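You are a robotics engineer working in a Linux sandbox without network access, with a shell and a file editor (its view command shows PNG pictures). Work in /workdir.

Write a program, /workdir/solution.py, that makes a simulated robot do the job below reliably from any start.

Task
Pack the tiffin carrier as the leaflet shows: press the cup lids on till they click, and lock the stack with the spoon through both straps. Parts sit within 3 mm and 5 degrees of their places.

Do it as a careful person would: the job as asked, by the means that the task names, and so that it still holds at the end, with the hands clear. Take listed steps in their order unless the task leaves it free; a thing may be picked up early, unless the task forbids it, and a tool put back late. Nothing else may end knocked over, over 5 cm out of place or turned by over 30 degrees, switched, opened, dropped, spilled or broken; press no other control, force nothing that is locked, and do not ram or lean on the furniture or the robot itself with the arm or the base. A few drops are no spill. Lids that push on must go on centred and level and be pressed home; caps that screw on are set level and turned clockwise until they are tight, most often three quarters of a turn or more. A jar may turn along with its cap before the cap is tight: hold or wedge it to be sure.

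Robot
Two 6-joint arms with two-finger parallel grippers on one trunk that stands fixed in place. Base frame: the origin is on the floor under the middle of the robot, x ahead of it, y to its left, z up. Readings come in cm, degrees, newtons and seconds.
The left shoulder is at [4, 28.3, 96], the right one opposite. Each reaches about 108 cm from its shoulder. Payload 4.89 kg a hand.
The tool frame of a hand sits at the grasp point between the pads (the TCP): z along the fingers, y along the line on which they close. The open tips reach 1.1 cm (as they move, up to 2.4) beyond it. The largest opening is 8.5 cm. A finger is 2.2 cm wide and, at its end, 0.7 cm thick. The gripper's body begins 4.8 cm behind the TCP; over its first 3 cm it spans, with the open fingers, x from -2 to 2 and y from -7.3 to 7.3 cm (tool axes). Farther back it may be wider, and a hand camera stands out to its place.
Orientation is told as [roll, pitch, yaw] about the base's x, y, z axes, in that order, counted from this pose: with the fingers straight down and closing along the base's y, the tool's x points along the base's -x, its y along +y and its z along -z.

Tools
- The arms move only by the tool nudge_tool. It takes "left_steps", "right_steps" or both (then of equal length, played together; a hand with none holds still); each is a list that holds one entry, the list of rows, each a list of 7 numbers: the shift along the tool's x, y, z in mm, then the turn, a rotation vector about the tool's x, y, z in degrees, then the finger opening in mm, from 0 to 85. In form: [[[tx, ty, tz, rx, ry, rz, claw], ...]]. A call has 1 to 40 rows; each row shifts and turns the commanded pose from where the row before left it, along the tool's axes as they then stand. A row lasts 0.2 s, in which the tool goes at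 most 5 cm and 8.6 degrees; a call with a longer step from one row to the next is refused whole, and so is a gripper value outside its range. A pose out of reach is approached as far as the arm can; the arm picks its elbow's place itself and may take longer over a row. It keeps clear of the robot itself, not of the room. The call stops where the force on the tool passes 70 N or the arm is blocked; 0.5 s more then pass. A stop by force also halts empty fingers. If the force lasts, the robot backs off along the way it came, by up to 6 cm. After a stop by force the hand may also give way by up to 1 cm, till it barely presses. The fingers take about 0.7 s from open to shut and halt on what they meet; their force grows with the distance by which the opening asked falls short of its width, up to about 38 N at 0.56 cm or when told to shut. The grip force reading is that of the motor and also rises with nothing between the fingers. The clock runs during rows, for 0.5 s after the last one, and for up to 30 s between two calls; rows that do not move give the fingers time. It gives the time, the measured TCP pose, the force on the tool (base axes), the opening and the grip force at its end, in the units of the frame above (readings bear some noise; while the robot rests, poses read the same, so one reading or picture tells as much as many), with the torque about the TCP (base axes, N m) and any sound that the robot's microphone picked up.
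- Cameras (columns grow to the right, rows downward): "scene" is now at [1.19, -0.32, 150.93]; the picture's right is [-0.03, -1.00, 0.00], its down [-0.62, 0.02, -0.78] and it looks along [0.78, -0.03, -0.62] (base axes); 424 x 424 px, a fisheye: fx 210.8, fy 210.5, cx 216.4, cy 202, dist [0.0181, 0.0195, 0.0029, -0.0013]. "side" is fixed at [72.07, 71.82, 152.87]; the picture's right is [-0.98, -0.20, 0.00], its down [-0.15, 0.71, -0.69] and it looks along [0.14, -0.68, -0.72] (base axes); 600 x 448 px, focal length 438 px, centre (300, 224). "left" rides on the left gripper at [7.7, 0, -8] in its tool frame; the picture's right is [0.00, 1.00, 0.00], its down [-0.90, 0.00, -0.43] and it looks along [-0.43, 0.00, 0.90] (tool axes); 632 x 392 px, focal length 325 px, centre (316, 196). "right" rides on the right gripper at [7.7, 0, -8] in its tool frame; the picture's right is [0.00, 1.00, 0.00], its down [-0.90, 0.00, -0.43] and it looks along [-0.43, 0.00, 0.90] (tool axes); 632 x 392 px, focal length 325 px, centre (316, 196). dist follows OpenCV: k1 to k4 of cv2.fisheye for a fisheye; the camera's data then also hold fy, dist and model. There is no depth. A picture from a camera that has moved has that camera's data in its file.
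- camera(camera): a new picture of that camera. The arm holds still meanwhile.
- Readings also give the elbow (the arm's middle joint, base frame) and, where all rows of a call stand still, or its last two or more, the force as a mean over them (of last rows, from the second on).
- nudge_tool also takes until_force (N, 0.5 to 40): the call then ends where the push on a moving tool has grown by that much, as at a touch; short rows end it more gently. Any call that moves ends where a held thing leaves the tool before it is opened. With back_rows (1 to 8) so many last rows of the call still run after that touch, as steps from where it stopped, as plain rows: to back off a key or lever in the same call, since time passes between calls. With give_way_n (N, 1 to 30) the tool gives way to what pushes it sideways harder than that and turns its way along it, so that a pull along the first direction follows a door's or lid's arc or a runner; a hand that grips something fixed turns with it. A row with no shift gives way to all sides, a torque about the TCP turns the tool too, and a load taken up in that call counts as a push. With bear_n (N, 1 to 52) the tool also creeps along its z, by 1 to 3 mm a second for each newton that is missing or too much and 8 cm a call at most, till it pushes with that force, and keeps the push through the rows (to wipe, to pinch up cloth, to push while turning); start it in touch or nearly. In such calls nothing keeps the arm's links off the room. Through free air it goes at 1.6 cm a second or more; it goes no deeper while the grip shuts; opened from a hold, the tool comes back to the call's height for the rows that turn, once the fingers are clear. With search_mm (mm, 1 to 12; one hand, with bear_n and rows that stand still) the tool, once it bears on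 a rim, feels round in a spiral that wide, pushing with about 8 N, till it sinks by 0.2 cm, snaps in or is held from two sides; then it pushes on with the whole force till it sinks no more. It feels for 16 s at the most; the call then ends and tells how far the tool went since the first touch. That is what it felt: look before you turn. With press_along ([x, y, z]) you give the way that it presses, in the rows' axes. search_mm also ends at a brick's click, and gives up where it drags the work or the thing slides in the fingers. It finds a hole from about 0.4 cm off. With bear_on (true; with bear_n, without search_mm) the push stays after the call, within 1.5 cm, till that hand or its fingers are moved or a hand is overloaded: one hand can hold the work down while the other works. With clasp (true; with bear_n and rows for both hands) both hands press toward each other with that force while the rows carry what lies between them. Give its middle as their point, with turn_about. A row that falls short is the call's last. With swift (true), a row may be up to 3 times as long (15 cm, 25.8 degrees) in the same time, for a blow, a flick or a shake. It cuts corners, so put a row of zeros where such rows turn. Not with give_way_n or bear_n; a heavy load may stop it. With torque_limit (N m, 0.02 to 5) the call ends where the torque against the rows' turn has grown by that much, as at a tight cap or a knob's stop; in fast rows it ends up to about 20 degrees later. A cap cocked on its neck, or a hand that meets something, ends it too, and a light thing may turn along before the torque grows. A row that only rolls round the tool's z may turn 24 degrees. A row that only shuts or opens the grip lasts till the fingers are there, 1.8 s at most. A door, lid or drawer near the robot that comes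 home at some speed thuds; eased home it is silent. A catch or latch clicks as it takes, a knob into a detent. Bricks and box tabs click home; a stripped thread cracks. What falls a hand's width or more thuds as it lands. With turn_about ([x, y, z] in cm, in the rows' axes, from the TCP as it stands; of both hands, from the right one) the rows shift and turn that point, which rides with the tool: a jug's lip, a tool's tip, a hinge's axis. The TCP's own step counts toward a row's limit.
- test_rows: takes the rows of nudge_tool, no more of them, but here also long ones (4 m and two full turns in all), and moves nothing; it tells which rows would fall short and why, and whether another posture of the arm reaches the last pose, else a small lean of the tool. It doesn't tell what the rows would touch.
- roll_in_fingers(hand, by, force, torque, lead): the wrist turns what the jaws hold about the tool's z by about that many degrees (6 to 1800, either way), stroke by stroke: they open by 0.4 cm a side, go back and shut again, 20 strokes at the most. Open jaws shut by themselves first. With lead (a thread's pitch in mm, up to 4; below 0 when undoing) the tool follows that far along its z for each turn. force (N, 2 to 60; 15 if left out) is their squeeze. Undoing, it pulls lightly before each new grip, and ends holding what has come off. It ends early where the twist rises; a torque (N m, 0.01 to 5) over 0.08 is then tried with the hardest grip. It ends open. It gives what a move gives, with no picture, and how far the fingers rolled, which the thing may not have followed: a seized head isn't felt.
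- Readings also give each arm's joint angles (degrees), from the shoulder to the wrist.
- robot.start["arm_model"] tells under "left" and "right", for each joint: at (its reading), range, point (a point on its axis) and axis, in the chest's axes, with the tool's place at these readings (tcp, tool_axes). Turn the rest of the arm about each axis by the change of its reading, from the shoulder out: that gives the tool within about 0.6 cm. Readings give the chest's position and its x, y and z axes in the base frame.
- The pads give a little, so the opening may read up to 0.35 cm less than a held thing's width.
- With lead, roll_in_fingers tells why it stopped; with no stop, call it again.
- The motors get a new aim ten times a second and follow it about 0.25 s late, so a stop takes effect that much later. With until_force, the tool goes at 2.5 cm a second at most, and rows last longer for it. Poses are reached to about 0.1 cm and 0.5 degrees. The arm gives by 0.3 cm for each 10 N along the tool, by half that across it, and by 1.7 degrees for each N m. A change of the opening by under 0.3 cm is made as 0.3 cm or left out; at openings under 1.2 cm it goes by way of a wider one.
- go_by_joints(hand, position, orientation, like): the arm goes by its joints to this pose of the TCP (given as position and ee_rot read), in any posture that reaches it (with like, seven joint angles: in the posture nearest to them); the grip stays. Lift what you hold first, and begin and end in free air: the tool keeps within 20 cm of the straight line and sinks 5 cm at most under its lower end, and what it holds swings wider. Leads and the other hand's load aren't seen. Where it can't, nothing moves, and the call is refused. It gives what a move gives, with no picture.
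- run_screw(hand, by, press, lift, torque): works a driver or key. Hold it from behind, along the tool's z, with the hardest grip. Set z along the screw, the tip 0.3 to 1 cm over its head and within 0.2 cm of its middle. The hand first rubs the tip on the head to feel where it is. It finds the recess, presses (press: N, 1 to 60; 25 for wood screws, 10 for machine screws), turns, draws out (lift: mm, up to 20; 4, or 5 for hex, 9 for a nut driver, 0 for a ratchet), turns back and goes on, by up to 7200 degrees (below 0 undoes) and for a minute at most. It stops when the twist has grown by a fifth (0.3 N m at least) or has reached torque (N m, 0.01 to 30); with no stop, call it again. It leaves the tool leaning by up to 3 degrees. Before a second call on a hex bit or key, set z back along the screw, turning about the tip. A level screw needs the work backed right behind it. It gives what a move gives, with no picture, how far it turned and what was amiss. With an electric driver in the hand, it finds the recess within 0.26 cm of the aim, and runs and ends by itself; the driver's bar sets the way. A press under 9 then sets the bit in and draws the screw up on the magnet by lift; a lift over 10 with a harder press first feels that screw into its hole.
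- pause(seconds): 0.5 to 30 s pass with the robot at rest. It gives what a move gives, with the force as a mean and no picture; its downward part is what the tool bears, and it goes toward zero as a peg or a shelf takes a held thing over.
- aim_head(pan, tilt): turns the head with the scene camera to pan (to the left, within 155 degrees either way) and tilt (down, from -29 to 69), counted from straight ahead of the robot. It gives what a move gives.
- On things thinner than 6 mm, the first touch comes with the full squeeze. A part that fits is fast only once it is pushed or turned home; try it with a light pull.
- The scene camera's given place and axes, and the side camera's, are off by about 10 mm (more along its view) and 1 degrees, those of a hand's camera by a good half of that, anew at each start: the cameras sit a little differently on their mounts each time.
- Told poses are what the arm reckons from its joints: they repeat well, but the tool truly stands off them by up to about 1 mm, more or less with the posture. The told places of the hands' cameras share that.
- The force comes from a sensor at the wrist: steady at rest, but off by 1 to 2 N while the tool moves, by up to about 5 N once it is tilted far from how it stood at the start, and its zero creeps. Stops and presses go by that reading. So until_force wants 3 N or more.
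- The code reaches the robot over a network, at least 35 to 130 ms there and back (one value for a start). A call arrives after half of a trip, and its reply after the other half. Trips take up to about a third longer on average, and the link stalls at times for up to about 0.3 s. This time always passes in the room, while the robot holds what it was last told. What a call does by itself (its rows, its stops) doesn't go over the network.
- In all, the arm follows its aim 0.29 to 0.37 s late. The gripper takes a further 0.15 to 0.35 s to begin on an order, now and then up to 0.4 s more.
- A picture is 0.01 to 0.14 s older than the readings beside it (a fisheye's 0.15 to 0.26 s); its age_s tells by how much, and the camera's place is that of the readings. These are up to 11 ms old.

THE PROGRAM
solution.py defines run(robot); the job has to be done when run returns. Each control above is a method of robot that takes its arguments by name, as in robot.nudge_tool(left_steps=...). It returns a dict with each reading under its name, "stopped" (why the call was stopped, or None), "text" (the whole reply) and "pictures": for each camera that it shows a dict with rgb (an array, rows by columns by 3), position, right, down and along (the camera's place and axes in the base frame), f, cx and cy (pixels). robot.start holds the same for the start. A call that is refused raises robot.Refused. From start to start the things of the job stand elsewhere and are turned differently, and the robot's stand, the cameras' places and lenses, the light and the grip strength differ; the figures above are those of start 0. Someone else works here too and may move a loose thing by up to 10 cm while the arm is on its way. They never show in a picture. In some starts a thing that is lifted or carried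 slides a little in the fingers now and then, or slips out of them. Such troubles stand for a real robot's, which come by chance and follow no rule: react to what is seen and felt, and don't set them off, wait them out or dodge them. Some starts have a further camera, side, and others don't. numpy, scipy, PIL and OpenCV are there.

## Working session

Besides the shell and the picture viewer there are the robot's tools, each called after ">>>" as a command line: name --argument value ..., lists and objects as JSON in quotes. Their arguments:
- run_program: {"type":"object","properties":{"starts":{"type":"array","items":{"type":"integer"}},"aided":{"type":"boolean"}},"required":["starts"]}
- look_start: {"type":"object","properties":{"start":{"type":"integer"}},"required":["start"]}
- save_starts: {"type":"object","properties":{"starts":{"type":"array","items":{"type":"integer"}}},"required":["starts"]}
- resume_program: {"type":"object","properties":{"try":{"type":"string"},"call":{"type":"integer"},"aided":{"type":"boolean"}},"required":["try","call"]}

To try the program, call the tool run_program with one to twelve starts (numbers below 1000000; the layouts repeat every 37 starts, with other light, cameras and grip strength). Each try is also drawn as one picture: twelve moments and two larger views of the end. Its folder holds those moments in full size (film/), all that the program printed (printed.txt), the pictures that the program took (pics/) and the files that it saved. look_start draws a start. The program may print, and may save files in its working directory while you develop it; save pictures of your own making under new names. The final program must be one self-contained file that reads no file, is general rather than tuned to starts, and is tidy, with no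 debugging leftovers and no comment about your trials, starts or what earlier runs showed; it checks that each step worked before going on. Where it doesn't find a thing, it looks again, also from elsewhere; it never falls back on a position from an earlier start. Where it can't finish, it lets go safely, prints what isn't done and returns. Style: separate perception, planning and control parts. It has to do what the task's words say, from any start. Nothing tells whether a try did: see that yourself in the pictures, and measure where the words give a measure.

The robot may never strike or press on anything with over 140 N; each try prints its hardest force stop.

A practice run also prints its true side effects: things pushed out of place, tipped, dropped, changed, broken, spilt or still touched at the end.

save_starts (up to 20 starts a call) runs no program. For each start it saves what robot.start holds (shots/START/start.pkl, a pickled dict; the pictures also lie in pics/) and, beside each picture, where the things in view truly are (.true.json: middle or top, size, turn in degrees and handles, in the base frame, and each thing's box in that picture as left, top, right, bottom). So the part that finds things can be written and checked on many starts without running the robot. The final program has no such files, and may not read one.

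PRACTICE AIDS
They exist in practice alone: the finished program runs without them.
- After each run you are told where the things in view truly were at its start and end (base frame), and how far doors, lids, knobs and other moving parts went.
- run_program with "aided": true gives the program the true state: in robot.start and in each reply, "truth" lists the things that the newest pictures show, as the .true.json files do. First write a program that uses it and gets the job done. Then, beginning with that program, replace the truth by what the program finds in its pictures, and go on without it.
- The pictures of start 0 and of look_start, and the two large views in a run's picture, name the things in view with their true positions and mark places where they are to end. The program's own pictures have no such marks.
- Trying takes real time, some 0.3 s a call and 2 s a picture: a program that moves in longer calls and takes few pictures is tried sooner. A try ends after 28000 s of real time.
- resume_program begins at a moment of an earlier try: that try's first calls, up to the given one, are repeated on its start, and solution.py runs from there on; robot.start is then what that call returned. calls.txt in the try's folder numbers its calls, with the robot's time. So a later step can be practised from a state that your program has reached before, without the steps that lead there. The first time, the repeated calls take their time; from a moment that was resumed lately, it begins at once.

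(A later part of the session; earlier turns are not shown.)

```bash
cd /workdir; cat src/p3_perception.py
```

```text
# ======================================================================================
# Perception
# ======================================================================================

class Lens:
    """How a hand's camera truly sits on its mount, as against how it is told to sit."""

    def __init__(self):
        self.correction = np.eye(4)
        self.zoom = 0.0  # per cent by which the focal length is longer than told


class View:
    """A picture of a hand's camera, with its edges."""

    def __init__(self, picture, lens, width):
        axes = np.array([picture[key] for key in ("right", "down", "along")]).T
        self.told = pose(picture["position"], Rotation.from_matrix(axes).as_matrix())
        self.tool = self.told @ inverse(MOUNT)
        self.lens, self.width = lens, width
        self.held = None  # the part between the fingers, which hides what is behind it
        self.rgb = np.float32(picture["rgb"])
        self.told_focal = picture["f"]
        self.centre = np.array([picture["cx"], picture["cy"]]) - 0.5
        self.gradient = gradient_tensor(self.rgb)
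        self.mask_fingers()

    @property
    def camera(self):
        return self.told @ self.lens.correction

    @property
    def focal(self):
        return self.told_focal * (1 + self.lens.zoom / 100)

    def pixels(self, local):
        return self.centre + self.focal * local[..., :2] / np.maximum(local[..., 2:], 0.5)

    def project(self, points):
        return self.pixels(apply(inverse(self.camera), points))

    def mask_fingers(self):
        free = np.ones(self.rgb.shape[:2], np.uint8)
        for (low, high), sign in itertools.product(finger_boxes(self.width), (-1, 1)):
            corners = grid(*zip(low, high)).reshape(-1, 3) * [1, sign, 1]
            hull = cv2.convexHull(np.int32(self.project(apply(self.tool, corners))))
            cv2.fillConvexPoly(free, hull, 0)
        self.free = cv2.erode(free, np.ones((7, 7), np.uint8), borderValue=0)

    def shows(self, points, blockers=()):
        """Which of the points are in the picture, with nothing in front of them."""
        local = apply(inverse(self.camera), points)
        seen = (local[:, 2] > 2) & (sample(self.free, self.pixels(local)[None], cv2.INTER_NEAREST)[0] > 0)
        eye = place_of(self.camera)
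        sight = unit(points.mean(0) - eye)
        spread = norm(points - points.mean(0)).max()
        for part in blockers:
            if norm(np.cross(part.middle - eye, sight)) < part.shape.size + spread:
                seen &= ~part.hides(eye, points)
        return seen


def sample(image, pixels, interpolation=cv2.INTER_LINEAR):
    return cv2.remap(image, np.float32(pixels), None, interpolation)


def gradient_tensor(rgb):
    """Squared colour gradient (xx, xy, yy), scaled so that 1 is a faint but real edge."""
    smooth = cv2.GaussianBlur(np.sqrt(rgb + 10), (0, 0), 0.8)
    gx, gy = (cv2.Scharr(smooth, cv2.CV_32F, *order) / 32 for order in ((1, 0), (0, 1)))
    tensor = np.stack([(gx * gx).sum(2), (gx * gy).sum(2), (gy * gy).sum(2)], -1)
    grain = np.median(tensor[::3, ::3, 0] + tensor[::3, ::3, 2])
    return tensor / np.float32(6 * grain + (0.008 * smooth.mean()) ** 2)


def edge_points(samples, eye):
    """Where the samples of an edge are when they are seen from the eye."""
    points, directions, radii = samples[:, :3], samples[:, 3:6], samples[:, 6:]
    towards = eye - points
    towards = towards - directions * (towards * directions).sum(1, keepdims=True)
    sine = np.minimum(radii / (norm(towards)[:, None] + 1e-9), 0.99)
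    towards = unit(towards)
    return points + radii * (sine * towards + np.sqrt(1 - sine ** 2) * np.cross(directions, towards))


@dataclass
class Matches:
    """Edge samples, each with the edge in the picture that lies nearest to it."""
    points: np.ndarray
    slopes: np.ndarray  # pixels across the edge for each cm that the point moves
    offsets: np.ndarray  # pixels to the picture's edge
    weights: np.ndarray
    quality: np.ndarray

    def jacobian(self, T):
        """How the offsets shrink with a shift along and a turn about the axes of T."""
        slopes = self.slopes @ T[:3, :3]
        return np.hstack([slopes, np.radians(np.cross(apply(inverse(T), self.points), slopes))])

    def lens_jacobian(self, view):
        """How the offsets grow with a shift and a turn of the camera, and with its zoom."""
        J = self.jacobian(view.camera)
        return np.column_stack([J, J[:, 2] * apply(inverse(view.camera), self.points)[:, 2] / 100])


def match_edges(view, samples, slack):
    """Search across each sample, about as far as slack (cm), for an edge that runs its way."""
    camera = view.camera
    points = edge_points(samples, place_of(camera))
    local = apply(inverse(camera), points)
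    scale = view.focal / np.maximum(local[:, 2], 2)
    normals = unit(np.cross(local, samples[:, 3:6] @ camera[:3, :3])[:, :2])
    spread = np.maximum(slack * scale, 1.0)[:, None]
    reach = int(min(2.5 * spread.max(), 45)) + 2
    across = np.arange(-reach, reach + 1.0)
    tensor = sample(view.gradient, view.pixels(local)[:, None] + across[:, None] * normals[:, None])
    nx, ny = normals[:, :1], normals[:, 1:]
    energy = nx * nx * tensor[..., 0] + 2 * nx * ny * tensor[..., 1] + ny * ny * tensor[..., 2]
    strength = np.sqrt(np.maximum(energy, 0))
    before, here, after = strength[:, :-2], strength[:, 1:-1], strength[:, 2:]
    parallel = np.clip(4 * (energy / (tensor[..., 0] + tensor[..., 2] + 1e-6))[:, 1:-1] - 2.8, 0, 1)
    evidence = (here >= before) * (here > after) * parallel * here ** 2 / (here ** 2 + 1)
    offsets = across[1:-1] + np.clip((after - before) / (4 * here - 2 * before - 2 * after + 1e-6), -1, 1)
    weights = evidence * np.exp(-0.5 * (offsets / spread) ** 2)
    offsets = (weights * offsets).sum(1) / (weights.sum(1) + 1e-9)
    quality = weights.max(1)
    depthwise = -(normals * local[:, :2]).sum(1) / np.maximum(local[:, 2], 2)
    slopes = scale[:, None] * np.column_stack([normals, depthwise]) @ camera[:3, :3].T
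    return Matches(points, slopes, offsets, quality / (4 * spread[:, 0] ** 2), quality)


def visible_samples(part, view, others=()):
    """Which samples of a part's edges the view shows."""
    samples = moved(part.pose, part.shape.edges)
    eye = place_of(view.camera)
    points = edge_points(samples, eye)
    end_on = norm(np.cross(unit(points - eye), samples[:, 3:6])) < 0.25
    return view.shows(points, [part, *others, *filter(None, [view.held])]) & ~end_on


def leeway(shape, across=2.0, height=2.0, tilt=20.0, yaw=20.0):
    """How far a fit may stray from its first guess, along and about the part's own axes."""
    return np.array([across, across, height, tilt, tilt, yaw if shape.period else 0.01])


def fit(part, views, freedom, others=(), slack=0.4, pivot=np.eye(4)):
    """The part at the pose near its present one that best suits the edges in the views.

    The freedom counts along and about the axes of pivot, a pose in the part's own frame.
    """
    part = replace(part)
    guess, stiffness = part.pose @ pivot, np.diag(np.asarray(freedom, float) ** -2)
    schedule = np.geomspace(slack, 0.06, 4 + int(2 * np.log2(slack / 0.06)))
    for round_, spread in enumerate(schedule):
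        if round_ in (0, len(schedule) // 2):
            seen = [(view, visible_samples(part, view, others)) for view in views]
            seen = [(view, chosen) for view, chosen in seen if chosen.sum() >= 8]
        samples, here = moved(part.pose, part.shape.edges), part.pose @ pivot
        matches = [match_edges(view, samples[chosen], spread) for view, chosen in seen]
        normal, pull = stiffness.copy(), stiffness @ step_of(inverse(here) @ guess)
        for match in matches:
            J = match.jacobian(here)
            weighted = J.T * match.weights * max(1.0, spread / 0.1) ** 2
            normal += weighted @ J
            pull += weighted @ match.offsets
        part.pose = nudged(here, np.linalg.solve(normal, pull)) @ inverse(pivot)
    count = sum(len(match.quality) for match in matches)
    part.score = sum(match.quality.sum() for match in matches) / (count + 10)
    return part


def pad_matches(view, slack):
    return match_edges(view, moved(view.tool, pad_edges(view.width)[0]), slack)


def calibrate_by_pads(views):
    """Find the camera's place on the hand from the pads, which stand still in all its views."""
    brightness = np.mean([np.log(view.rgb.sum(2) + 10) for view in views], axis=0)
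    samples, brighter = (array[::3] for array in pad_edges(views[0].width))
    sides = [apply(inverse(MOUNT), samples[:, :3] + sign * brighter) for sign in (1, -1)]
    shifts = grid(*[steps(-2.0, 2.0, 0.08)] * 2, steps(-4.0, 4.0, 0.1)).reshape(-1, 3)
    contrast = []
    for some in np.array_split(shifts, 16):
        light, dark = (sample(brightness, views[0].pixels(side - some[:, None])) for side in sides)
        contrast.append((np.clip(light - dark, -0.4, 0.4) * (np.minimum(light, dark) > 0)).mean(1))
    views[0].lens.correction = pose(shifts[np.concatenate(contrast).argmax()])
    calibrate(views, [], slack=0.12)


def calibrate(views, parts, slack=0.5):
    """Adjust the lens of the views till they agree on the pads and on the parts."""
    lens = views[0].lens
    stiffness = np.diag(np.array([1.0, 1.0, 1.0, *([0.7] * 4 if parts else [0.01] * 4)]) ** -2)
    for spread in np.geomspace(slack, 0.06, 9):
        parts = [fit(part, views, leeway(part.shape), slack=spread) for part in parts]
        normal = stiffness.copy()
        pull = stiffness @ np.append(step_of(lens.correction), lens.zoom)
        for view in views:
            match = pad_matches(view, min(spread, 0.1))
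            J = match.lens_jacobian(view)
            weighted = J.T * match.quality / (2 * len(views))
            normal += weighted @ J
            pull += weighted @ match.offsets
        for part in parts:
            joint, joint_pull = np.zeros((13, 13)), np.zeros(13)
            joint[7:, 7:] = np.diag(leeway(part.shape) ** -2)
            for view in views:
                chosen = visible_samples(part, view)
                if chosen.sum() >= 8:
                    match = match_edges(view, moved(part.pose, part.shape.edges[chosen]), spread)
                    J = np.hstack([match.lens_jacobian(view), match.jacobian(part.pose)])
                    joint += J.T * match.weights @ J
                    joint_pull += J.T * match.weights @ match.offsets
            coupling = joint[:7, 7:] @ np.linalg.inv(joint[7:, 7:])
            normal += joint[:7, :7] - coupling @ joint[7:, :7]
            pull += joint_pull[:7] - coupling @ joint_pull[7:]
        step = -np.linalg.solve(normal, pull)
        lens.correction, lens.zoom = nudged(lens.correction, step[:6]), lens.zoom + step[6]
        for view in views:
            view.mask_fingers()


class EdgeVolume:
    """The edges of several views, traced back into a block of space over the table."""

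    CELL = 0.3

    def __init__(self, views, centre, half_size, height):
        self.count = int(half_size / self.CELL)
        self.origin = centre @ pose([-self.count * self.CELL, -self.count * self.CELL, 0])
        side, levels = 2 * self.count + 1, int(height / self.CELL) + 2
        total = np.zeros((levels, side, side, 7), np.float32)
        for view in views:
            forms = self.edge_forms(view, 0.25 * view.focal / norm(place_of(view.camera) - place_of(centre)))
            to_camera = inverse(view.camera) @ self.origin
            pinhole = np.array([[view.focal, 0, view.centre[0]], [0, view.focal, view.centre[1]], [0, 0, 1]])
            for level in range(levels):
                cells = np.column_stack([to_camera[:3, 1] * self.CELL, to_camera[:3, 0] * self.CELL,
                                         apply(to_camera, level * self.CELL * UP)])
                total[level] += cv2.warpPerspective(forms, pinhole @ cells, (side, side),
                                                    flags=cv2.INTER_NEAREST | cv2.WARP_INVERSE_MAP)
        forms = total[..., :6] / np.maximum(total[..., 6:], min(3, len(views)))
        self.forms = np.ascontiguousarray(np.moveaxis(forms, -1, 1))

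    def edge_forms(self, view, blur):
        """For each pixel, a quadratic form that is high for a direction along the edge seen there."""
        xx, xy, yy = np.moveaxis(view.gradient, -1, 0)
        energy, angle = np.hypot(xx - yy, 2 * xy), np.arctan2(2 * xy, xx - yy) / 2
        size = 100 * np.sqrt(np.minimum(energy, 9e4))
        thin = cv2.Canny(np.int16(size * np.cos(angle)), np.int16(size * np.sin(angle)), 40, 40, L2gradient=True)
        v, u = np.nonzero(thin * view.free)
        rays = np.column_stack([(np.column_stack([u, v]) - view.centre) / view.focal, np.ones(len(u))])
        across = unit(np.cross(rays, heading(np.degrees(angle[v, u]) + 90)))
        along = unit(np.cross(across, rays))
        axes = view.camera[:3, :3].T @ self.origin[:3, :3]
        strength = 2.5 * blur * energy[v, u] / (energy[v, u] + 1)
        forms = np.zeros((*thin.shape, 7), np.float32)
        forms[v, u, :6] = strength[:, None] * (self.products(along @ axes) - self.products(across @ axes))
        forms = cv2.GaussianBlur(forms, (0, 0), blur)
        forms[..., 6] = view.free
        return forms

    @staticmethod
    def products(v):
        return v[:, [0, 1, 2, 0, 0, 1]] * v[:, [0, 1, 2, 1, 2, 2]] * [1, 1, 1, 2 ** 0.5, 2 ** 0.5, 2 ** 0.5]

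    def sweep(self, shape, stance):
        """How well the shape's top edges match at each cell, if it stands like this over the cell."""
        samples, eye = moved(stance, shape.edges), 1000 * UP
        points = edge_points(samples, eye)
        cells = np.round(points / self.CELL).astype(int)
        usable = ~Part(shape, stance).hides(eye, points) & (abs(samples[:, 5]) < 0.8)
        chosen = np.nonzero(usable & (cells[:, 2] >= 0) & (cells[:, 2] < len(self.forms)))[0]
        chosen = chosen[::len(chosen) // 40 + 1]
        side = 2 * self.count + 1
        score = np.zeros((side, side), np.float32)
        for (i, j, level), factors in zip(cells[chosen], self.products(samples[chosen, 3:6])):
            target = score[max(0, -i):side - max(0, i), max(0, -j):side - max(0, j)]
            for form, factor in zip(self.forms[level], np.float32(factors / len(chosen))):
                if abs(factor) > 0.003:
                    target += factor * form[max(0, i):side + min(0, i), max(0, j):side + min(0, j)]
        return score

    def guesses(self, shape, stances, count, known):
        """The most likely poses of the shape, each at a different spot and none on a known part."""
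        scores = np.array([self.sweep(shape, stance) for stance in stances])
        best, found = scores.max(0), []
        for part in known:
            plan = apply(inverse(self.origin) @ part.pose, part.shape.surface)[:, 1::-1] / self.CELL
            cv2.fillConvexPoly(best, cv2.convexHull(np.int32(plan)), -1.0)
        for _ in range(count):
            i, j = np.unravel_index(best.argmax(), best.shape)
            cv2.circle(best, (int(j), int(i)), int(1.2 / self.CELL), -1.0, -1)
            stance = stances[scores[:, i, j].argmax()]
            found.append(self.origin @ shifted(stance, self.CELL * np.array([i, j, 0])))
        return found


def stances_of(shape):
    """The ways in which the shape may lie level, and those in which it may hang over an edge."""
    yaws = np.arange(0, shape.period, 50 / shape.radius) if shape.period else [0]
    level = [level_pose(height * UP, yaw) for height in shape.rests for yaw in yaws]
    leaning = []
    for lean, way, yaw in itertools.product(shape.leans, range(0, 360, 45), yaws):
        T = turned(heading(way), lean) @ turned(UP, yaw)
        leaning.append(shifted(T, -apply(T, shape.surface)[:, 2].min() * UP))
    return level, leaning


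def overlap(a, b):
    """The share of the smaller part's plan that the other part covers."""
    plans = [set(map(tuple, np.round(part.surface[:, :2]))) for part in (a, b)]
    return len(plans[0] & plans[1]) / min(map(len, plans))


def patch_colour(part, views):
    """The colour of the part's top, or None if no view shows it."""
    points = apply(part.pose, part.shape.patch[:, :3])
    colours = np.vstack([sample(view.rgb, view.project(points)[None])[0][view.shows(points, [part])]
                         for view in views])
    return np.median(colours, axis=0) + 4 if len(colours) else None


def looks_right(part, views):
    """Food must be coloured and steel must be grey."""
    if part.shape.patch is None:
        return True
    colour = patch_colour(part, views)
    if colour is None:
        return False
    saturation = np.log(colour.max() / colour.min())
    return saturation > 0.5 if part.shape.food else saturation < 0.5


def refined(shape, guess, views, known):
    """The part that a rough guess leads to."""
    def support(T):
        return sum(match_edges(view, moved(T, shape.edges), 0.3).quality.sum() for view in views)

    part = Part(shape, guess)
    if shape.doubts:
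        part = fit(part, views, leeway(shape, tilt=0.01), known, slack=0.5)
        part.pose = max((part.pose @ doubt for doubt in shape.doubts), key=support)
    return fit(part, views, leeway(shape), known, slack=0.5)


def find_parts(wanted, views, centre, half_size, known=(), tolerance=0.5):
    """Look for the wanted shapes within half_size of centre, a pose on the table top.

    The plain cases are taken first; what is missing then is sought in the space that is left.
    """
    volume = EdgeVolume(views, centre, half_size, 9)
    found, missing = [], list(wanted)
    for thorough in (False, True):
        candidates = []
        for shape in dict.fromkeys(missing):
            count = missing.count(shape) + (7 if thorough else 3)
            least = shape.least_score if thorough else max(shape.least_score, 0.55)
            for stances in filter(None, stances_of(shape)[:1 + thorough]):
                for guess in volume.guesses(shape, stances, count, [*known, *found]):
                    part = refined(shape, guess, views, [*known, *found])
                    hovering = min(abs(part.surface[:, 2].min() - place_of(centre)[2] - np.array([0, *shape.rests])))
                    if part.score > least and hovering < tolerance and looks_right(part, views):
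                        candidates.append(part)
        for part in sorted(candidates, key=lambda part: (part.shape is DUMPLING, -part.score)):
            if part.shape in missing and all(overlap(part, other) < 0.3 for other in [*known, *found]):
                found.append(part)
                missing.remove(part.shape)
    for cup in (part for part in found if part.shape is CUP):
        red, green, _ = patch_colour(cup, views)
        cup.redness = np.log(red / green)
    return found


def colours_at(picture, points):
    """What any camera's picture shows at these points, and whether they are in the picture."""
    axes = np.array([picture[key] for key in ("right", "down", "along")]).T
    local = (points - picture["position"]) @ axes
    if "dist" in picture:
        radius = norm(local[..., :2]) + 1e-9
        angle = np.arctan2(radius, local[..., 2])
        scale = angle * np.polyval([*picture["dist"][::-1], 1], angle ** 2) / radius
    else:
        scale = 1 / np.maximum(local[..., 2], 1e-3)
    focal = np.array([picture["f"], picture.get("fy", picture["f"])])
    pixels = focal * scale[..., None] * local[..., :2] + [picture["cx"] - 0.5, picture["cy"] - 0.5]
    inside = (pixels >= 0) & (pixels < np.array(picture["rgb"].shape[1::-1]) - 1)
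    return sample(np.float32(picture["rgb"]), pixels), inside.all(-1) & (local[..., 2] > 0)


def warmth_at(pictures, points):
    """From -1 for blue to 1 for the colour of wood."""
    total, count = 0.0, 0.0
    for picture in pictures:
        rgb, seen = colours_at(picture, points)
        total += seen * np.clip(2 * np.log((rgb[..., 0] + 8) / (rgb[..., 2] + 8)), -1, 1)
        count += seen
    return np.float32(total / np.maximum(count, 1))


def best_match(pictures, poses, span, pattern):
    """The score and the pose, within span of one of the poses, at which a warmth pattern fits best."""
    spans = [np.arange(-span - size // 2, span + size // 2 + 1) for size in pattern.shape]
    cells, results = grid(*spans, [0])[:, :, 0], []
    for T in poses:
        scores = cv2.matchTemplate(warmth_at(pictures, apply(T, cells)), np.float32(pattern), cv2.TM_CCORR)
        i, j = np.unravel_index(scores.argmax(), scores.shape)
        results.append((scores.max() / abs(pattern).sum(), T @ pose([i - span, j - span, 0])))
    return max(results, key=lambda result: result[0])


def find_boards(pictures):
    """The two wooden boards, right one first, as parts with a score."""
    x, y = np.moveaxis(abs(grid(np.arange(-19, 20), np.arange(-54, 55))), -1, 0)
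    pair = np.where(np.maximum(x, abs(y - BOARD_SPACING / 2)) <= BOARD_SIZE / 2, 1.0, -1.0)
    single = np.where(np.maximum(x, y) <= BOARD_SIZE / 2, 0.6, -1.0)[:, 35:-35]
    ahead = pose([80, 0, TABLE_HEIGHT + BOARD_THICKNESS])
    _, middle = best_match(pictures, [turned(UP, yaw) @ ahead for yaw in range(-90, 91, 3)], 45, pair)
    boards = []
    for shape, offset in zip(BOARDS, (-BOARD_SPACING / 2, BOARD_SPACING / 2)):
        poses = [middle @ level_pose(offset * Y, yaw) for yaw in range(-12, 13)]
        score, top = best_match(pictures, poses, 7, single)
        boards.append(Part(shape, shifted(top, -BOARD_THICKNESS * UP), score))
    return boards
```

```bash
cd /workdir; cat src/p4_planning.py
```

```text
# ======================================================================================
# Planning
# ======================================================================================

@dataclass(eq=False)
class Step:
    """A step of the leaflet. The seat is in the frame's axes, whose x runs through both straps."""
    name: str
    shape: Shape
    seat: np.ndarray
    colour: int = 0  # of a cup: its rank among the three, from green over yellow to red


def around(radius, angle, height):
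    return pose(radius * heading(angle) + height * UP)


FIRST_TIN = Step("first deep tin", DEEP_TIN, pose(0.4 * UP))
CUPS = [Step(f"{name} relish", CUP, around(3.1, angle, 0.9), colour)
        for name, angle, colour in (("green", 90, 0), ("red", 210, 2), ("yellow", 330, 1))]
SECOND_TIN = Step("second deep tin", DEEP_TIN, pose(5.9 * UP))
SNACKS = [Step("divider", DIVIDER, pose(6.4 * UP)),
          *(Step(f"dumpling {n + 1}", DUMPLING, around(3.3, 30 + 120 * n, 6.4)) for n in range(3))]
TOPS = [Step("flatbread tin", BREAD_TIN, pose(11.4 * UP)), Step("cover", COVER, pose(14.5 * UP)),
        Step("handle", HANDLE, pose(16.5 * UP))]
LOCK = Step("spoon", SPOON, pose([2.27, 0, 16.9]))
SMALL_PARTS = [*[CUP, LID, DUMPLING] * 3, DIVIDER, HANDLE, SPOON]
TINS = [DEEP_TIN, DEEP_TIN, BREAD_TIN, COVER]


@dataclass
class Grip:
    """How a kind of part is held."""
    tips: tuple  # where the fingertips go, in the part's frame
    width: float  # of what lies between the pads
    opening: float  # of the fingers on their way to the part
    release: float  # and on their way from it
    leans: tuple  # of the hand, about the line on which the fingers close
    sways: tuple = (0,)  # of the hand, out of that line
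    yaws: tuple = (0,)
    spins: tuple = tuple(range(0, 360, 10))  # turns about the part's axis that give as good a hold
    squeeze: float = 0.0  # the opening that is asked for to hold it

    def styles(self):
        """The tool's poses in the part's frame, before any spin."""
        for yaw, sway, lean in itertools.product(self.yaws, self.sways, self.leans):
            tips = np.add(self.tips, 0.6 * abs(np.sin(np.radians(lean))) * UP)
            axes = turned(X, sway) @ turned(Y, lean) @ pose(axes=FINGERS_DOWN)
            yield level_pose(tips, yaw) @ axes @ pose(-fingertip(self.width) * UP)


def either_way(*angles):
    return tuple(sorted({sign * angle for angle in angles for sign in (1, -1)}))


def wall_grip(height):
    return Grip((5.93, 0, height), 0.4, 2.6, 1.6, either_way(0, 12), yaws=(90, 270))


GRIPS = {
    FRAME: Grip((6.4, 0, 16), 0.3, 3.0, 2.5, either_way(0, 15, 30), yaws=(90, 270), spins=(0, 180)),
    DEEP_TIN: wall_grip(3.5), BREAD_TIN: wall_grip(2.1), COVER: wall_grip(1.0),
    CUP: Grip((0, 0, 1.75), 4.7, 6.4, 5.2, either_way(0, 12, 16, 28)),
    LID: Grip((0, 0, 1.05), 1.4, 3.4, 2.1, either_way(0, 8, 14, 28, 40)),
    CLOSED_CUP: Grip((0, 0, 3.6), 1.4, 2.4, 2.1, either_way(0, 8, 14)),
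    DIVIDER: Grip((0, 0, 2.25), 1.25, 3.2, 2.0, either_way(0, 10, 20)),
    DUMPLING: Grip((0, 0, 1.2), 3.8, 5.8, 4.4, either_way(0, 3, 12, 16, 30), squeeze=3.72),
    HANDLE: Grip((0, 0, 3.7), 1.6, 3.6, 3.0, (0,), sways=either_way(0, 12, 24), spins=(0, 180)),
    SPOON: Grip((4.1, 0, -0.55), 1.0, 2.0, 2.0, (-22,), sways=either_way(0, 5, 10, 15, 20), yaws=(180,),
                spins=(0,)),
}
NEAR = 3.5  # the last stretch to a part or to its seat runs along the part's axis
TIGHT, AMPLE, TRANSIT = 0.03, 1.2, 2.5  # clearances: the least, enough for work, enough for speed


class Scene:
    """Where everything is."""

    def __init__(self, boards):
        self.boards = boards
        self.loose = []
        self.stack = None  # the frame, with the tins that are in it
        self.packed = {}  # the parts that lie open in the stack, by their step
        self.frame_missing = True  # then the hands stay higher than it is

    @property
    def table(self):
        """A pose on the table top, midway between the boards, with y from the right one to the left."""
        right, left = (board.place for board in self.boards)
        return level_pose((right + left) / 2, bearing(left - right) - 90)

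    def parts(self, without=None):
        everything = [*self.loose, *filter(None, [self.stack]), *self.packed.values()]
        return [part for part in everything if part is not without]

    def remove(self, part):
        self.loose = [other for other in self.loose if other is not part]
        self.packed = {step: other for step, other in self.packed.items() if other is not part}

    def move_stack(self, new_pose):
        change = new_pose @ inverse(self.stack.pose)
        for part in (self.stack, *self.packed.values()):
            part.pose = change @ part.pose

    def in_stack(self, point):
        return self.stack is not None and norm((point - self.stack.place)[:2]) < 7

    def ground(self, points):
        """The height of the table or of a board under each point."""
        heights = np.full(len(points), TABLE_HEIGHT)
        for board in self.boards:
            local = apply(inverse(board.pose), points)
            heights += BOARD_THICKNESS * (abs(local[:, :2]) < board.shape.surface[:, :2].max(0)).all(1)
        return heights

    def leaflet(self):
        """Points on a wall in front of the leaflet, which leans back from behind the boards."""
        sheet = grid([0.0], steps(-30, 30, 1.5), steps(0, 33, 1.5)).reshape(-1, 3)
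        return apply(self.table @ pose(BOARD_SIZE / 2 * X) @ turned(Y, 28), sheet)


class Space:
    """The room that one hand has, with what it holds, among the things of the scene."""

    def __init__(self, scene, side, without=None):
        self.scene, self.side = scene, side
        surfaces = [part.surface for part in (*scene.boards, *scene.parts(without))]
        self.points = np.vstack([*surfaces, scene.leaflet()])
        self.floor = TABLE_HEIGHT + FRAME.height * scene.frame_missing

    def clearance(self, tool, width, held=None):
        low, high = hand_boxes(round(width, 1))
        local = apply(inverse(tool), self.points)
        local[:, 1] = abs(local[:, 1])
        near = local[((local > low.min(0) - TRANSIT) & (local < high.max(0) + TRANSIT)).all(1)]
        gaps = [signed_length(np.maximum(low[:, None] - near, near - high[:, None])).min(initial=TRANSIT)]
        balls = posture(self.side, tool).wrist
        tall = self.points[self.points[:, 2] > balls[:, 2].min() - WRIST_RADIUS - TRANSIT]
        gaps.append(norm(tall - balls[:, None]).min(initial=np.inf) - WRIST_RADIUS)
        outermost = apply(tool, hand_corners(round(width, 1)))
        if held:
            carried = tool @ held.pose
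            local = apply(inverse(carried), self.points)
            near = local[norm(local - held.shape.height / 2 * UP) < held.shape.size + TRANSIT]
            gaps += [solid.distance(near).min(initial=TRANSIT) for solid in held.shape.solids]
            outermost = np.vstack([outermost, apply(carried, held.shape.surface[::3])])
        return min(*gaps, (outermost[:, 2] - np.maximum(self.scene.ground(outermost), self.floor)).min())

    def least_clearance(self, corners, width, held=None, spacing=1.5, give_up=-np.inf):
        """The clearance along a path, or minus infinity if the arm can't follow it."""
        least = np.inf
        for tool in reversed(path_through(self.side, corners, spacing, 4 * spacing)):
            if not posture(self.side, tool).possible:
                return -np.inf
            least = min(least, self.clearance(tool, width, held))
            if least < give_up:
                break
        return least

    def merit(self, way, width):
        """How good a way to or from a part is: clear of things, and away from the arm's limits."""
        arm = posture(self.side, way[0])
        clearance = self.least_clearance(way, width, give_up=TIGHT)
        if clearance < TIGHT:
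            return -np.inf
        return min(clearance, AMPLE) - 0.1 * (arm.roll / 180) ** 2 - 0.02 * max(0, arm.reach - 75)


def path_through(side, corners, stride, turn):
    """Tool poses along straight legs. The hand turns about the vertical, the way its wrist allows."""
    poses = [corners[0]]
    for A, B in zip(corners, corners[1:]):
        a, b = posture(side, A), posture(side, B)
        *_, z, w = Rotation.from_matrix(B[:3, :3] @ A[:3, :3].T).as_quat()
        expected = (b.swing - a.swing) - (b.roll - a.roll)
        twist = expected + wrapped(2 * np.degrees(np.arctan2(z, w)) - expected)
        untwisted = pose(place_of(B), rotation(-twist * UP) @ B[:3, :3])
        tilting = norm(step_of(inverse(A) @ untwisted)[3:])
        longest = max(norm(place_of(B) - place_of(A)) / stride, np.hypot(twist, tilting) / turn, 1e-3)
        for share in steps(0, 1, 1 / longest)[1:]:
            T = between(A, untwisted, share)
            poses.append(pose(place_of(T), rotation(share * twist * UP) @ T[:3, :3]))
    return poses


def within_reach(side, tool):
    inward = unit((ARM_BASE[side] - place_of(tool)) * [1, 1, 0])
    for pull in range(30):
        if posture(side, shifted(tool, pull * inward)).reach < LONGEST_REACH - 0.3:
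            break
    return shifted(tool, pull * inward)


def plan_route(space, start, goal, width, held):
    """Corners of a path that goes up, across at the lowest clear height, and down; or None."""
    ends = [place_of(start)[2], place_of(goal)[2]]
    needed = [min(space.clearance(tool, width, held), AMPLE) - 0.3 for tool in (start, goal)]
    for height in np.arange(min(ends), TABLE_HEIGHT + 50, 2.5):
        tops = [within_reach(space.side, shifted(tool, (height - z) * UP)) if height > z + 0.5 else tool
                for tool, z in zip((start, goal), ends)]
        legs = (tops, TRANSIT - 0.3), ([start, tops[0]], needed[0]), ([tops[1], goal], needed[1])
        if all(space.least_clearance(leg, width, held, 2.0, least) >= least for leg, least in legs):
            return [tops[0], tops[1], goal]
    return None


def plan_view(space, target, distance, roll):
    """A tool pose from which the camera sees the target, from this distance or a little more."""
    outward = bearing(target - ARM_BASE[space.side])
    hand = pose(axes=FINGERS_DOWN)
    hand = turned(UP, posture(space.side, shifted(hand, target)).swing - roll) @ hand
    for farther, swing in itertools.product(range(0, 16, 2), range(0, 60, 3)):
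        centred = shifted(hand, -apply(hand @ MOUNT, (distance + farther) * UP))
        tool = pose(target) @ turned(heading(outward - 90), swing) @ centred
        arm = posture(space.side, tool)
        if arm.possible and arm.reach < LONGEST_REACH - 0.5 and space.clearance(tool, WIDE_OPEN) >= TRANSIT:
            return tool
    return None


def way_to(scene, shape, target, grasp):
    """Tool poses for a part at the target pose: in free air, near, and at the part."""
    inside = scene.in_stack(place_of(target))
    rise = max(TABLE_HEIGHT + FRAME.height + 1.5 - place_of(target)[2], NEAR + 1) if inside else 9
    near = target @ pose(NEAR * UP) @ grasp
    if inside and shape.radius > 3:
        outer = shifted(near, (rise - NEAR) * UP)
    else:
        outer = near @ pose((NEAR - rise) / abs(grasp[2, 2]) * UP)
    return [outer, near, target @ grasp]


@dataclass
class Transfer:
    side: str
    grasp: np.ndarray  # the tool in the part's frame
    turn: float  # of the part on its seat, by which it doesn't look any different
    merit: float


def turns_of(shape):
    return range(0, 360, shape.period or 10)


def plan_transfer(scene, sides, part, target, grip=None):
    """The best way for one of the arms to take the part and to put it at the target; or None."""
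    grip, plans = grip or GRIPS[part.shape], []
    for side in sorted(sides, key=lambda side: norm(part.place - ARM_BASE[side])):
        space = Space(scene, side, without=part)
        for style in grip.styles():
            def merits(where, width):
                ways = {spin: way_to(scene, part.shape, where, turned(UP, spin) @ style) for spin in grip.spins}
                return {spin: space.merit(way, width) for spin, way in ways.items()}

            puts = merits(target, grip.release)
            if max(puts.values()) > -np.inf:
                slant = 0.01 * (180 - tilt_of(style))
                for (spin, take), turn in itertools.product(merits(part.pose, grip.opening).items(),
                                                            turns_of(part.shape)):
                    put = puts.get((spin + turn) % 360, -np.inf)
                    merit = min(take, put) + 0.2 * (take + put) - slant
                    plans.append(Transfer(side, turned(UP, spin) @ style, turn, merit))
        if any(plan.merit > 0 for plan in plans):
            break
    return max((plan for plan in plans if plan.merit > -np.inf), key=lambda plan: plan.merit, default=None)


def plan_turn(scene, side, held, target):
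    """The best turn on its seat for a part that is already held; or None."""
    space, grasp = Space(scene, side, without=held), inverse(held.pose)
    merits = {turn: space.merit(way_to(scene, held.shape, target @ turned(UP, turn), grasp),
                                GRIPS[held.shape].release) for turn in turns_of(held.shape)}
    return max((turn for turn in merits if merits[turn] > -np.inf), key=merits.get, default=None)


def free_spots(scene, part, depths, offsets):
    """Places for the part on level ground, in rows and columns of the table; the roomiest first."""
    others = np.vstack([other.surface[::3, :2] for other in scene.parts(without=part)])
    rim = (part.shape.radius + 1) * heading(np.arange(0, 360, 30))
    ranked = []
    for depth, offset in itertools.product(depths, offsets):
        spot = apply(scene.table, [depth, offset, 0])
        ground = scene.ground(spot + rim)
        room = norm(others - spot[:2]).min(initial=np.inf) - part.shape.radius
        if np.ptp(ground) == 0 and room > 1:
            spot[2] = ground[0]
            ranked.append((min(room, 5) - 0.3 * depth - 0.05 * abs(offset), spot))
    return [spot for _, spot in sorted(ranked, key=lambda entry: -entry[0])]


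def misfit(part, seat):
    """How far a part is off its seat, as a share of what is allowed."""
    error = inverse(seat) @ part.pose
    yaw = abs(wrapped(yaw_of(error), part.shape.period)) if part.shape.period else 0
    raised = abs(place_of(error)[2]) + part.shape.radius * np.sin(np.radians(min(tilt_of(error), 90)))
    return max(norm(place_of(error)[:2]) / 0.3, raised / 0.5, tilt_of(error) / 5, yaw / 5)
```

```bash
cd /workdir; cat src/p5_control.py src/p6_job.py
```

```text
# ======================================================================================
# Control
# ======================================================================================

class Setback(Exception):
    """Something went wrong that a fresh look and another try may put right."""


class Dropped(Setback):
    """What the hand held has left it."""


class Arm:
    """One arm with its hand and camera. Poses are in the frame in which its pictures are told."""

    def __init__(self, robot, side):
        self.robot, self.side, self.lens = robot, side, Lens()
        self.claw = WIDE_OPEN  # the opening asked for
        self.held = None  # the part between the fingers, with its pose in the tool frame
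        self.way_out = []  # poses that lead back into free air
        self.bias = np.zeros(3)  # of the tool's reading against the camera's
        self.heard = ""
        self.read(robot.start)

    def read(self, reply):
        def own(name):
            return reply[f"{self.side}_{name}"]

        axes = Rotation.from_euler("xyz", own("ee_rot"), degrees=True).as_matrix() @ FINGERS_DOWN
        self.pose, self.width = pose(own("position") - self.bias, axes), own("gripper_width")
        self.force = np.array(reply.get(f"{self.side}_mean force", own("wrist_force")))
        self.heard += str(reply.get("heard", ""))

    def look(self):
        view = View(self.robot.camera(camera=self.side)["pictures"][self.side], self.lens, self.width)
        self.bias += place_of(self.pose) - place_of(view.tool)
        self.pose = view.tool
        return view

    def send(self, rows, **options):
        """Run rows of six numbers at the present opening. Tells whether they were cut short."""
        for first in range(0, len(rows), 40):
            chunk = [[*map(float, row * [10, 10, 10, 1, 1, 1]), 10.0 * self.claw] for row in rows[first:first + 40]]
            reply = self.robot.nudge_tool(**{f"{self.side}_steps": [chunk]}, **options)
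            self.read(reply)
            if self.held and ("left the tool" in (reply["stopped"] or "") or self.width < self.held_width - 0.25):
                self.held = None
                raise Dropped("a part slipped out of the fingers")
            if reply["stopped"]:
                return True
        return False

    def rows_through(self, corners, stride, turn=8.3):
        """Rows from where the tool is, with a halt at each corner."""
        rows = []
        for leg in zip([self.pose, *corners], corners):
            poses = path_through(self.side, leg, stride, turn)
            rows += [step_of(inverse(a) @ b) for a, b in zip(poses, poses[1:])] + [np.zeros(6)]
        return rows

    def move(self, corners):
        """Go briskly through free air."""
        stopped = self.send(self.rows_through(corners, 3.0 if self.held else 4.5) + [np.zeros(6)])
        if stopped or norm(place_of(self.pose) - place_of(corners[-1])) > 1:
            raise Setback("the arm was held up on its way")

    def feel(self, corners, force, stride):
        """Go slowly, up to a touch with this force. Tells whether there was one."""
        return self.send(self.rows_through(corners, stride, 4 * stride + 1) + [np.zeros(6)], until_force=force)

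    def creep(self, corners, force=6.0):
        """Go slowly where there is little room and nothing should be touched."""
        if self.feel(corners, force, 0.5):
            raise Setback("the hand touched something")

    def wait(self, rows=3):
        self.send([np.zeros(6)] * rows)

    def set_claw(self, opening):
        if opening != self.claw:
            self.claw = opening
            self.wait(1)

    def take_hold(self, shape, grasp):
        """Close the fingers, gently if the part is soft, and check that it is between them."""
        grip = GRIPS[shape]
        if grip.squeeze:
            for opening in grip.squeeze + np.array([0.68, 0.34]):
                self.set_claw(opening)
        self.set_claw(grip.squeeze)
        self.wait(2)
        if abs(self.width - grip.width) > 0.2:
            raise Setback(f"the fingers didn't close on the {shape.name}")
        self.held, self.held_width = Part(shape, inverse(grasp)), self.width

    def let_go(self, opening):
        self.held = None
        self.set_claw(opening)
        self.wait(2)

    def withdraw(self):
        """Back out into free air the way the hand came."""
        if self.way_out:
            self.creep(self.way_out, force=9.0)
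        self.way_out = []


# ======================================================================================
# The job
# ======================================================================================

class Unfinished(Exception):
    """The job can't go on."""


PARKED = {"left": pose([42, 40, 108], FINGERS_DOWN), "right": pose([42, -40, 108], FINGERS_DOWN)}
ATTEMPTS = 6
CLOSE_ENOUGH = 0.65  # share of the allowed error above which a part is put right
IN_HAND = np.array([0.4, 0.1, 0.4, 2.0, 5.0, 3.0])  # leeway of a held part, in the tool's axes
STANDING = np.array([1.0, 1.0, 0.3, 0.01, 0.01, 10.0])  # leeway of the stack


class Job:
    def __init__(self, robot):
        self.robot = robot
        self.arms = {side: Arm(robot, side) for side in ARM_BASE}
        self.ready = []  # the sides whose cameras are calibrated
        self.scene = None
        self.wanted = [FRAME, *SMALL_PARTS, *TINS]  # what should be lying about
        self.last_seen = []  # where to look first for parts that have gone

    # ---- moving about

    def travel(self, arm, goal, opening=None):
        """Take the hand through free air, with the other one out of its way."""
        for other in self.arms.values():
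            if other is not arm and norm(place_of(other.pose) - place_of(PARKED[other.side])) > 2:
                self.route(other, PARKED[other.side], WIDE_OPEN)
        self.route(arm, goal, opening)

    def route(self, arm, goal, opening):
        arm.withdraw()
        space = Space(self.scene, arm.side)
        corners = plan_route(space, arm.pose, goal, max(arm.width, opening or 0), arm.held)
        if corners is None:
            raise Setback("there is no clear way")
        if opening is not None:
            arm.claw = opening
        arm.move(corners)

    def nearest_arm(self, point):
        return self.arms[min(self.ready or ARM_BASE, key=lambda side: norm(point - ARM_BASE[side]))]

    def look_round(self, arm, target, distance, rolls):
        """Views of the target from several sides."""
        if posture(arm.side, arm.pose).roll * (rolls[-1] - rolls[0]) > 0:
            rolls = rolls[::-1]
        views = []
        for roll in rolls:
            tool = plan_view(Space(self.scene, arm.side), target, distance, roll)
            if tool is not None:
                self.travel(arm, tool, WIDE_OPEN)
                views.append(arm.look())
        if len(views) < 2:
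            raise Setback("the camera can't get there")
        return views

    # ---- finding the parts

    def locate_boards(self):
        pictures = [picture for name, picture in self.robot.start["pictures"].items() if name != "side"]
        for pan in (0, 40, -40, None):
            boards = find_boards(pictures)
            if min(board.score for board in boards) > 0.1:
                return boards
            if pan is not None:
                self.robot.aim_head(pan=pan, tilt=42)
                pictures.append(self.robot.camera(camera="scene")["pictures"]["scene"])
        raise Unfinished("the boards with the parts can't be seen")

    def survey(self):
        """Look over both boards and the gap between them, and calibrate the cameras on the way."""
        self.scene = scene = Scene(self.locate_boards())
        gap_views = []
        for board, shapes, half_size in zip(scene.boards, (SMALL_PARTS, TINS), (32, 36)):
            arm = self.arms[min(ARM_BASE, key=lambda side: norm(board.place - ARM_BASE[side]))]
            views = self.look_round(arm, board.middle, half_size + 6, range(-150, 151, 60))
            way = np.sign(posture(arm.side, arm.pose).roll)
            views += self.look_round(arm, place_of(scene.table), half_size + 6, (80 * way, -20 * way))
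            gap_views += views[-2:]
            if arm.side not in self.ready:
                calibrate_by_pads(views)
                plain = [shape for shape in shapes if shape in (CUP, HANDLE, *TINS)]
                calibrate(views, find_parts(plain, views, board.pose, half_size, tolerance=1.5))
            found = find_parts(shapes, views, board.pose, half_size, scene.loose)
            if arm.side not in self.ready:
                calibrate(views, [part for part in found if part.shape is not DUMPLING], 0.2)
                self.ready.append(arm.side)
            scene.loose += found
            for part in found:
                part.pose = fit(part, views, leeway(part.shape), scene.parts(without=part), 0.2).pose
            seen = refined(board.shape, board.pose, views, found)
            board.pose = level_pose([*seen.place[:2], TABLE_HEIGHT], yaw_of(seen.pose))
        scene.loose += find_parts([FRAME], gap_views, scene.table, 26, scene.loose)

    def missing(self):
        shapes = list(self.wanted)
        for part in self.scene.loose:
            shapes.remove(part.shape)
        return shapes

    def search(self):
        """Look for parts that are missing: where they were last, then all over the table."""
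        scene = self.scene
        everywhere = [apply(scene.table, [x, y, 0]) for y in (-22, 0, 22, -42, 42) for x in (-7, 7)]
        for attempt, spot in enumerate([*self.last_seen[::-1], *everywhere]):
            if not self.missing():
                break
            centre = level_pose([*spot[:2], TABLE_HEIGHT], yaw_of(scene.table))
            views = self.look_round(self.nearest_arm(spot), place_of(centre), 34, np.arange(-140, 141, 70) + attempt)
            for part in [part for part in scene.loose if norm((part.place - spot)[:2]) < 14]:
                if not self.follow(part, views):
                    scene.loose.remove(part)
            scene.loose += find_parts(self.missing(), views, centre, 22, scene.parts())
        self.last_seen, scene.frame_missing = [], FRAME in self.missing()
        if self.missing():
            raise Unfinished(f"the {self.missing()[0].name} can't be found")

    def follow(self, part, views, slack=0.5):
        """Refine a part's pose from the views; tells whether they bear it out."""
        seen = fit(part, views, leeway(part.shape), self.scene.parts(without=part), slack)
        believed = seen.score > 0.7 * part.shape.least_score
        if believed:
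            part.pose, part.score = seen.pose, seen.score
        return believed

    def lose(self, part):
        self.scene.loose.remove(part)
        self.last_seen.append(part.place)

    def follow_stack(self, views):
        stack = self.scene.stack
        seen = fit(stack, views, STANDING, self.scene.parts(without=stack))
        if seen.score < 0.25:
            raise Setback("the carrier isn't where it was")
        stack.score = seen.score
        self.scene.move_stack(seen.pose)

    def follow_held(self, arm, view):
        """Measure how the part lies in the fingers."""
        held = arm.held
        pivot = inverse(held.pose) @ pose((fingertip(arm.width) - 0.5) * UP)
        view.held = fit(replace(held, pose=view.tool @ held.pose), [view], IN_HAND, slack=0.3, pivot=pivot)
        held.pose = inverse(view.tool) @ view.held.pose

    def inspect(self, arm):
        """Measure the stack and what lies open in it."""
        scene = self.scene
        top = max(part.middle[2] for part in scene.packed.values()) if scene.packed else scene.stack.middle[2]
        views = self.look_round(arm, np.append(scene.stack.place[:2], top), 26, (-115, 0, 115))
        self.follow_stack(views)
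        for step, part in list(scene.packed.items()):
            if not self.follow(part, views):
                raise Unfinished(f"lost {step.name}")

    # ---- handling

    def pick(self, part, plan):
        """Take the part, with two looks at it on the way."""
        arm, grip, scene = self.arms[plan.side], GRIPS[part.shape], self.scene
        inside = scene.in_stack(part.place)
        views = []
        for stop in (0, 1, 2):
            way = way_to(scene, part.shape, part.pose, plan.grasp)
            if stop == 0:
                self.travel(arm, way[0], grip.release + 0.3 if inside else grip.opening)
            else:
                arm.way_out = way[stop - 1::-1]
                arm.creep([way[stop]])
            if stop < 2:
                views.append(arm.look())
                if not (self.follow(part, views[-1:]) and self.follow(part, views, 0.2)):
                    self.lose(part)
                    raise Setback(f"the {part.shape.name} isn't where it was")
        arm.take_hold(part.shape, plan.grasp)
        arm.held.redness = part.redness
        scene.remove(part)
        if not inside:
            arm.way_out = arm.way_out[:1]
        arm.withdraw()

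    def bring(self, arm, target):
        """Carry the held part to just over target(), a pose that is measured anew on the way."""
        def way():
            return way_to(self.scene, arm.held.shape, target(), inverse(arm.held.pose))

        inside = self.scene.in_stack(place_of(target()))
        self.travel(arm, way()[0 if inside else 1])
        views = []
        for stop in (0, 1) if inside else (1,):
            if views:
                arm.way_out = way()[:1]
                arm.creep(way()[:2])
            views.append(arm.look())
            self.follow_held(arm, views[-1])
            if inside:
                self.follow_stack(views)
        arm.way_out = way()[1::-1]
        return way()[2]

    def lower(self, arm, goal):
        """Set the held part down; tells how far above the goal it came to rest."""
        soft = arm.held.shape is DUMPLING
        if not arm.feel([shifted(goal, NEAR * UP), shifted(goal, 0.9 * UP)], 5.0, 0.4):
            arm.feel([shifted(goal, (-0.1 if soft else -0.5) * UP)], 3.0 if soft else 4.0, 0.08)
        return place_of(arm.pose)[2] - place_of(goal)[2]

    def release(self, arm):
        """Let go and back out. Gives the part, at the pose where it was let go."""
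        part = replace(arm.held, pose=arm.pose @ arm.held.pose)
        arm.let_go(GRIPS[part.shape].release)
        return part

    def plan(self, parts, target):
        """The part that is easiest to take to the target, and the plan for it."""
        for part in sorted(parts, key=lambda part: (tilt_of(part.pose) > 8, part.place[0])):
            plan = plan_transfer(self.scene, self.ready, part, target)
            if plan:
                return part, plan
        raise Unfinished(f"there is no way to bring the {parts[0].shape.name} to its place")

    def put_aside(self, part, spots, yaw):
        for spot in spots[:8]:
            plan = plan_transfer(self.scene, self.ready, part, level_pose(spot, yaw))
            if plan:
                arm = self.arms[plan.side]
                self.pick(part, plan)
                self.lower(arm, self.bring(arm, lambda: level_pose(spot, yaw + plan.turn)))
                self.scene.loose.append(self.release(arm))
                arm.withdraw()
                return arm
        raise Unfinished(f"there is no free place for the {part.shape.name}")

    # ---- the steps

    def set_up_frame(self):
        scene = self.scene
        frame = next(part for part in scene.loose if part.shape is FRAME)
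        yaw = yaw_of(scene.table) - 90
        arm = self.put_aside(frame, free_spots(scene, frame, steps(-9, 1, 1), steps(-7, 7, 1)), yaw)
        frame = scene.loose.pop()
        scene.stack = Part(FRAME, level_pose([*frame.place[:2], TABLE_HEIGHT], yaw))
        self.wanted.remove(FRAME)
        self.inspect(arm)

    def install(self, step):
        scene = self.scene
        if step in scene.packed:
            candidates = [scene.packed[step]]
        else:
            candidates = [part for part in scene.loose if part.shape is step.shape]
        if step.shape is CUP:
            cups = sorted((part for part in scene.parts() if part.shape is CUP), key=lambda cup: cup.redness)
            candidates = [cups[step.colour]]
        part, plan = self.plan(candidates, scene.stack.pose @ step.seat)
        arm = self.arms[plan.side]
        if step not in scene.packed:
            self.wanted.remove(step.shape)
        self.pick(part, plan)
        goal = self.bring(arm, lambda: scene.stack.pose @ step.seat @ turned(UP, plan.turn))
        self.lower(arm, goal)
        scene.packed[step] = self.release(arm)
        self.inspect(arm)

    def off_seat(self, step):
        return misfit(self.scene.packed[step], self.scene.stack.pose @ step.seat)

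    def pack(self, tier):
        for step in tier:
            self.install(step)

    def close_cup(self, step):
        scene = self.scene
        cup = scene.packed[step]
        lid, plan = self.plan([part for part in scene.loose if part.shape is LID], cup.pose @ LID_SEAT)
        arm = self.arms[plan.side]
        self.wanted.remove(LID)
        self.pick(lid, plan)
        goal = self.bring(arm, lambda: aligned(cup.pose, UP) @ LID_SEAT @ turned(UP, plan.turn))
        arm.heard = ""
        self.lower(arm, goal)
        arm.feel([shifted(arm.pose, -1.2 * UP)], 17.0, 0.04)
        self.release(arm)
        cup.shape = CLOSED_CUP
        self.inspect(arm)

    def seal(self, step):
        """From now on the tin counts as a part of the stack."""
        self.scene.stack.shape = joined("stack", self.scene.stack.shape, step.shape, step.seat)
        self.scene.packed.clear()

    def do(self):
        self.survey()
        self.search()
        self.set_up_frame()
        self.pack([FIRST_TIN])
        self.seal(FIRST_TIN)
        self.pack(CUPS)
        for step in CUPS:
            self.close_cup(step)
        self.pack([SECOND_TIN])
        self.seal(SECOND_TIN)
        self.pack(SNACKS)
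        for step in TOPS:
            self.pack([step])
            self.seal(step)


def run(robot):
    Job(robot).do()
```

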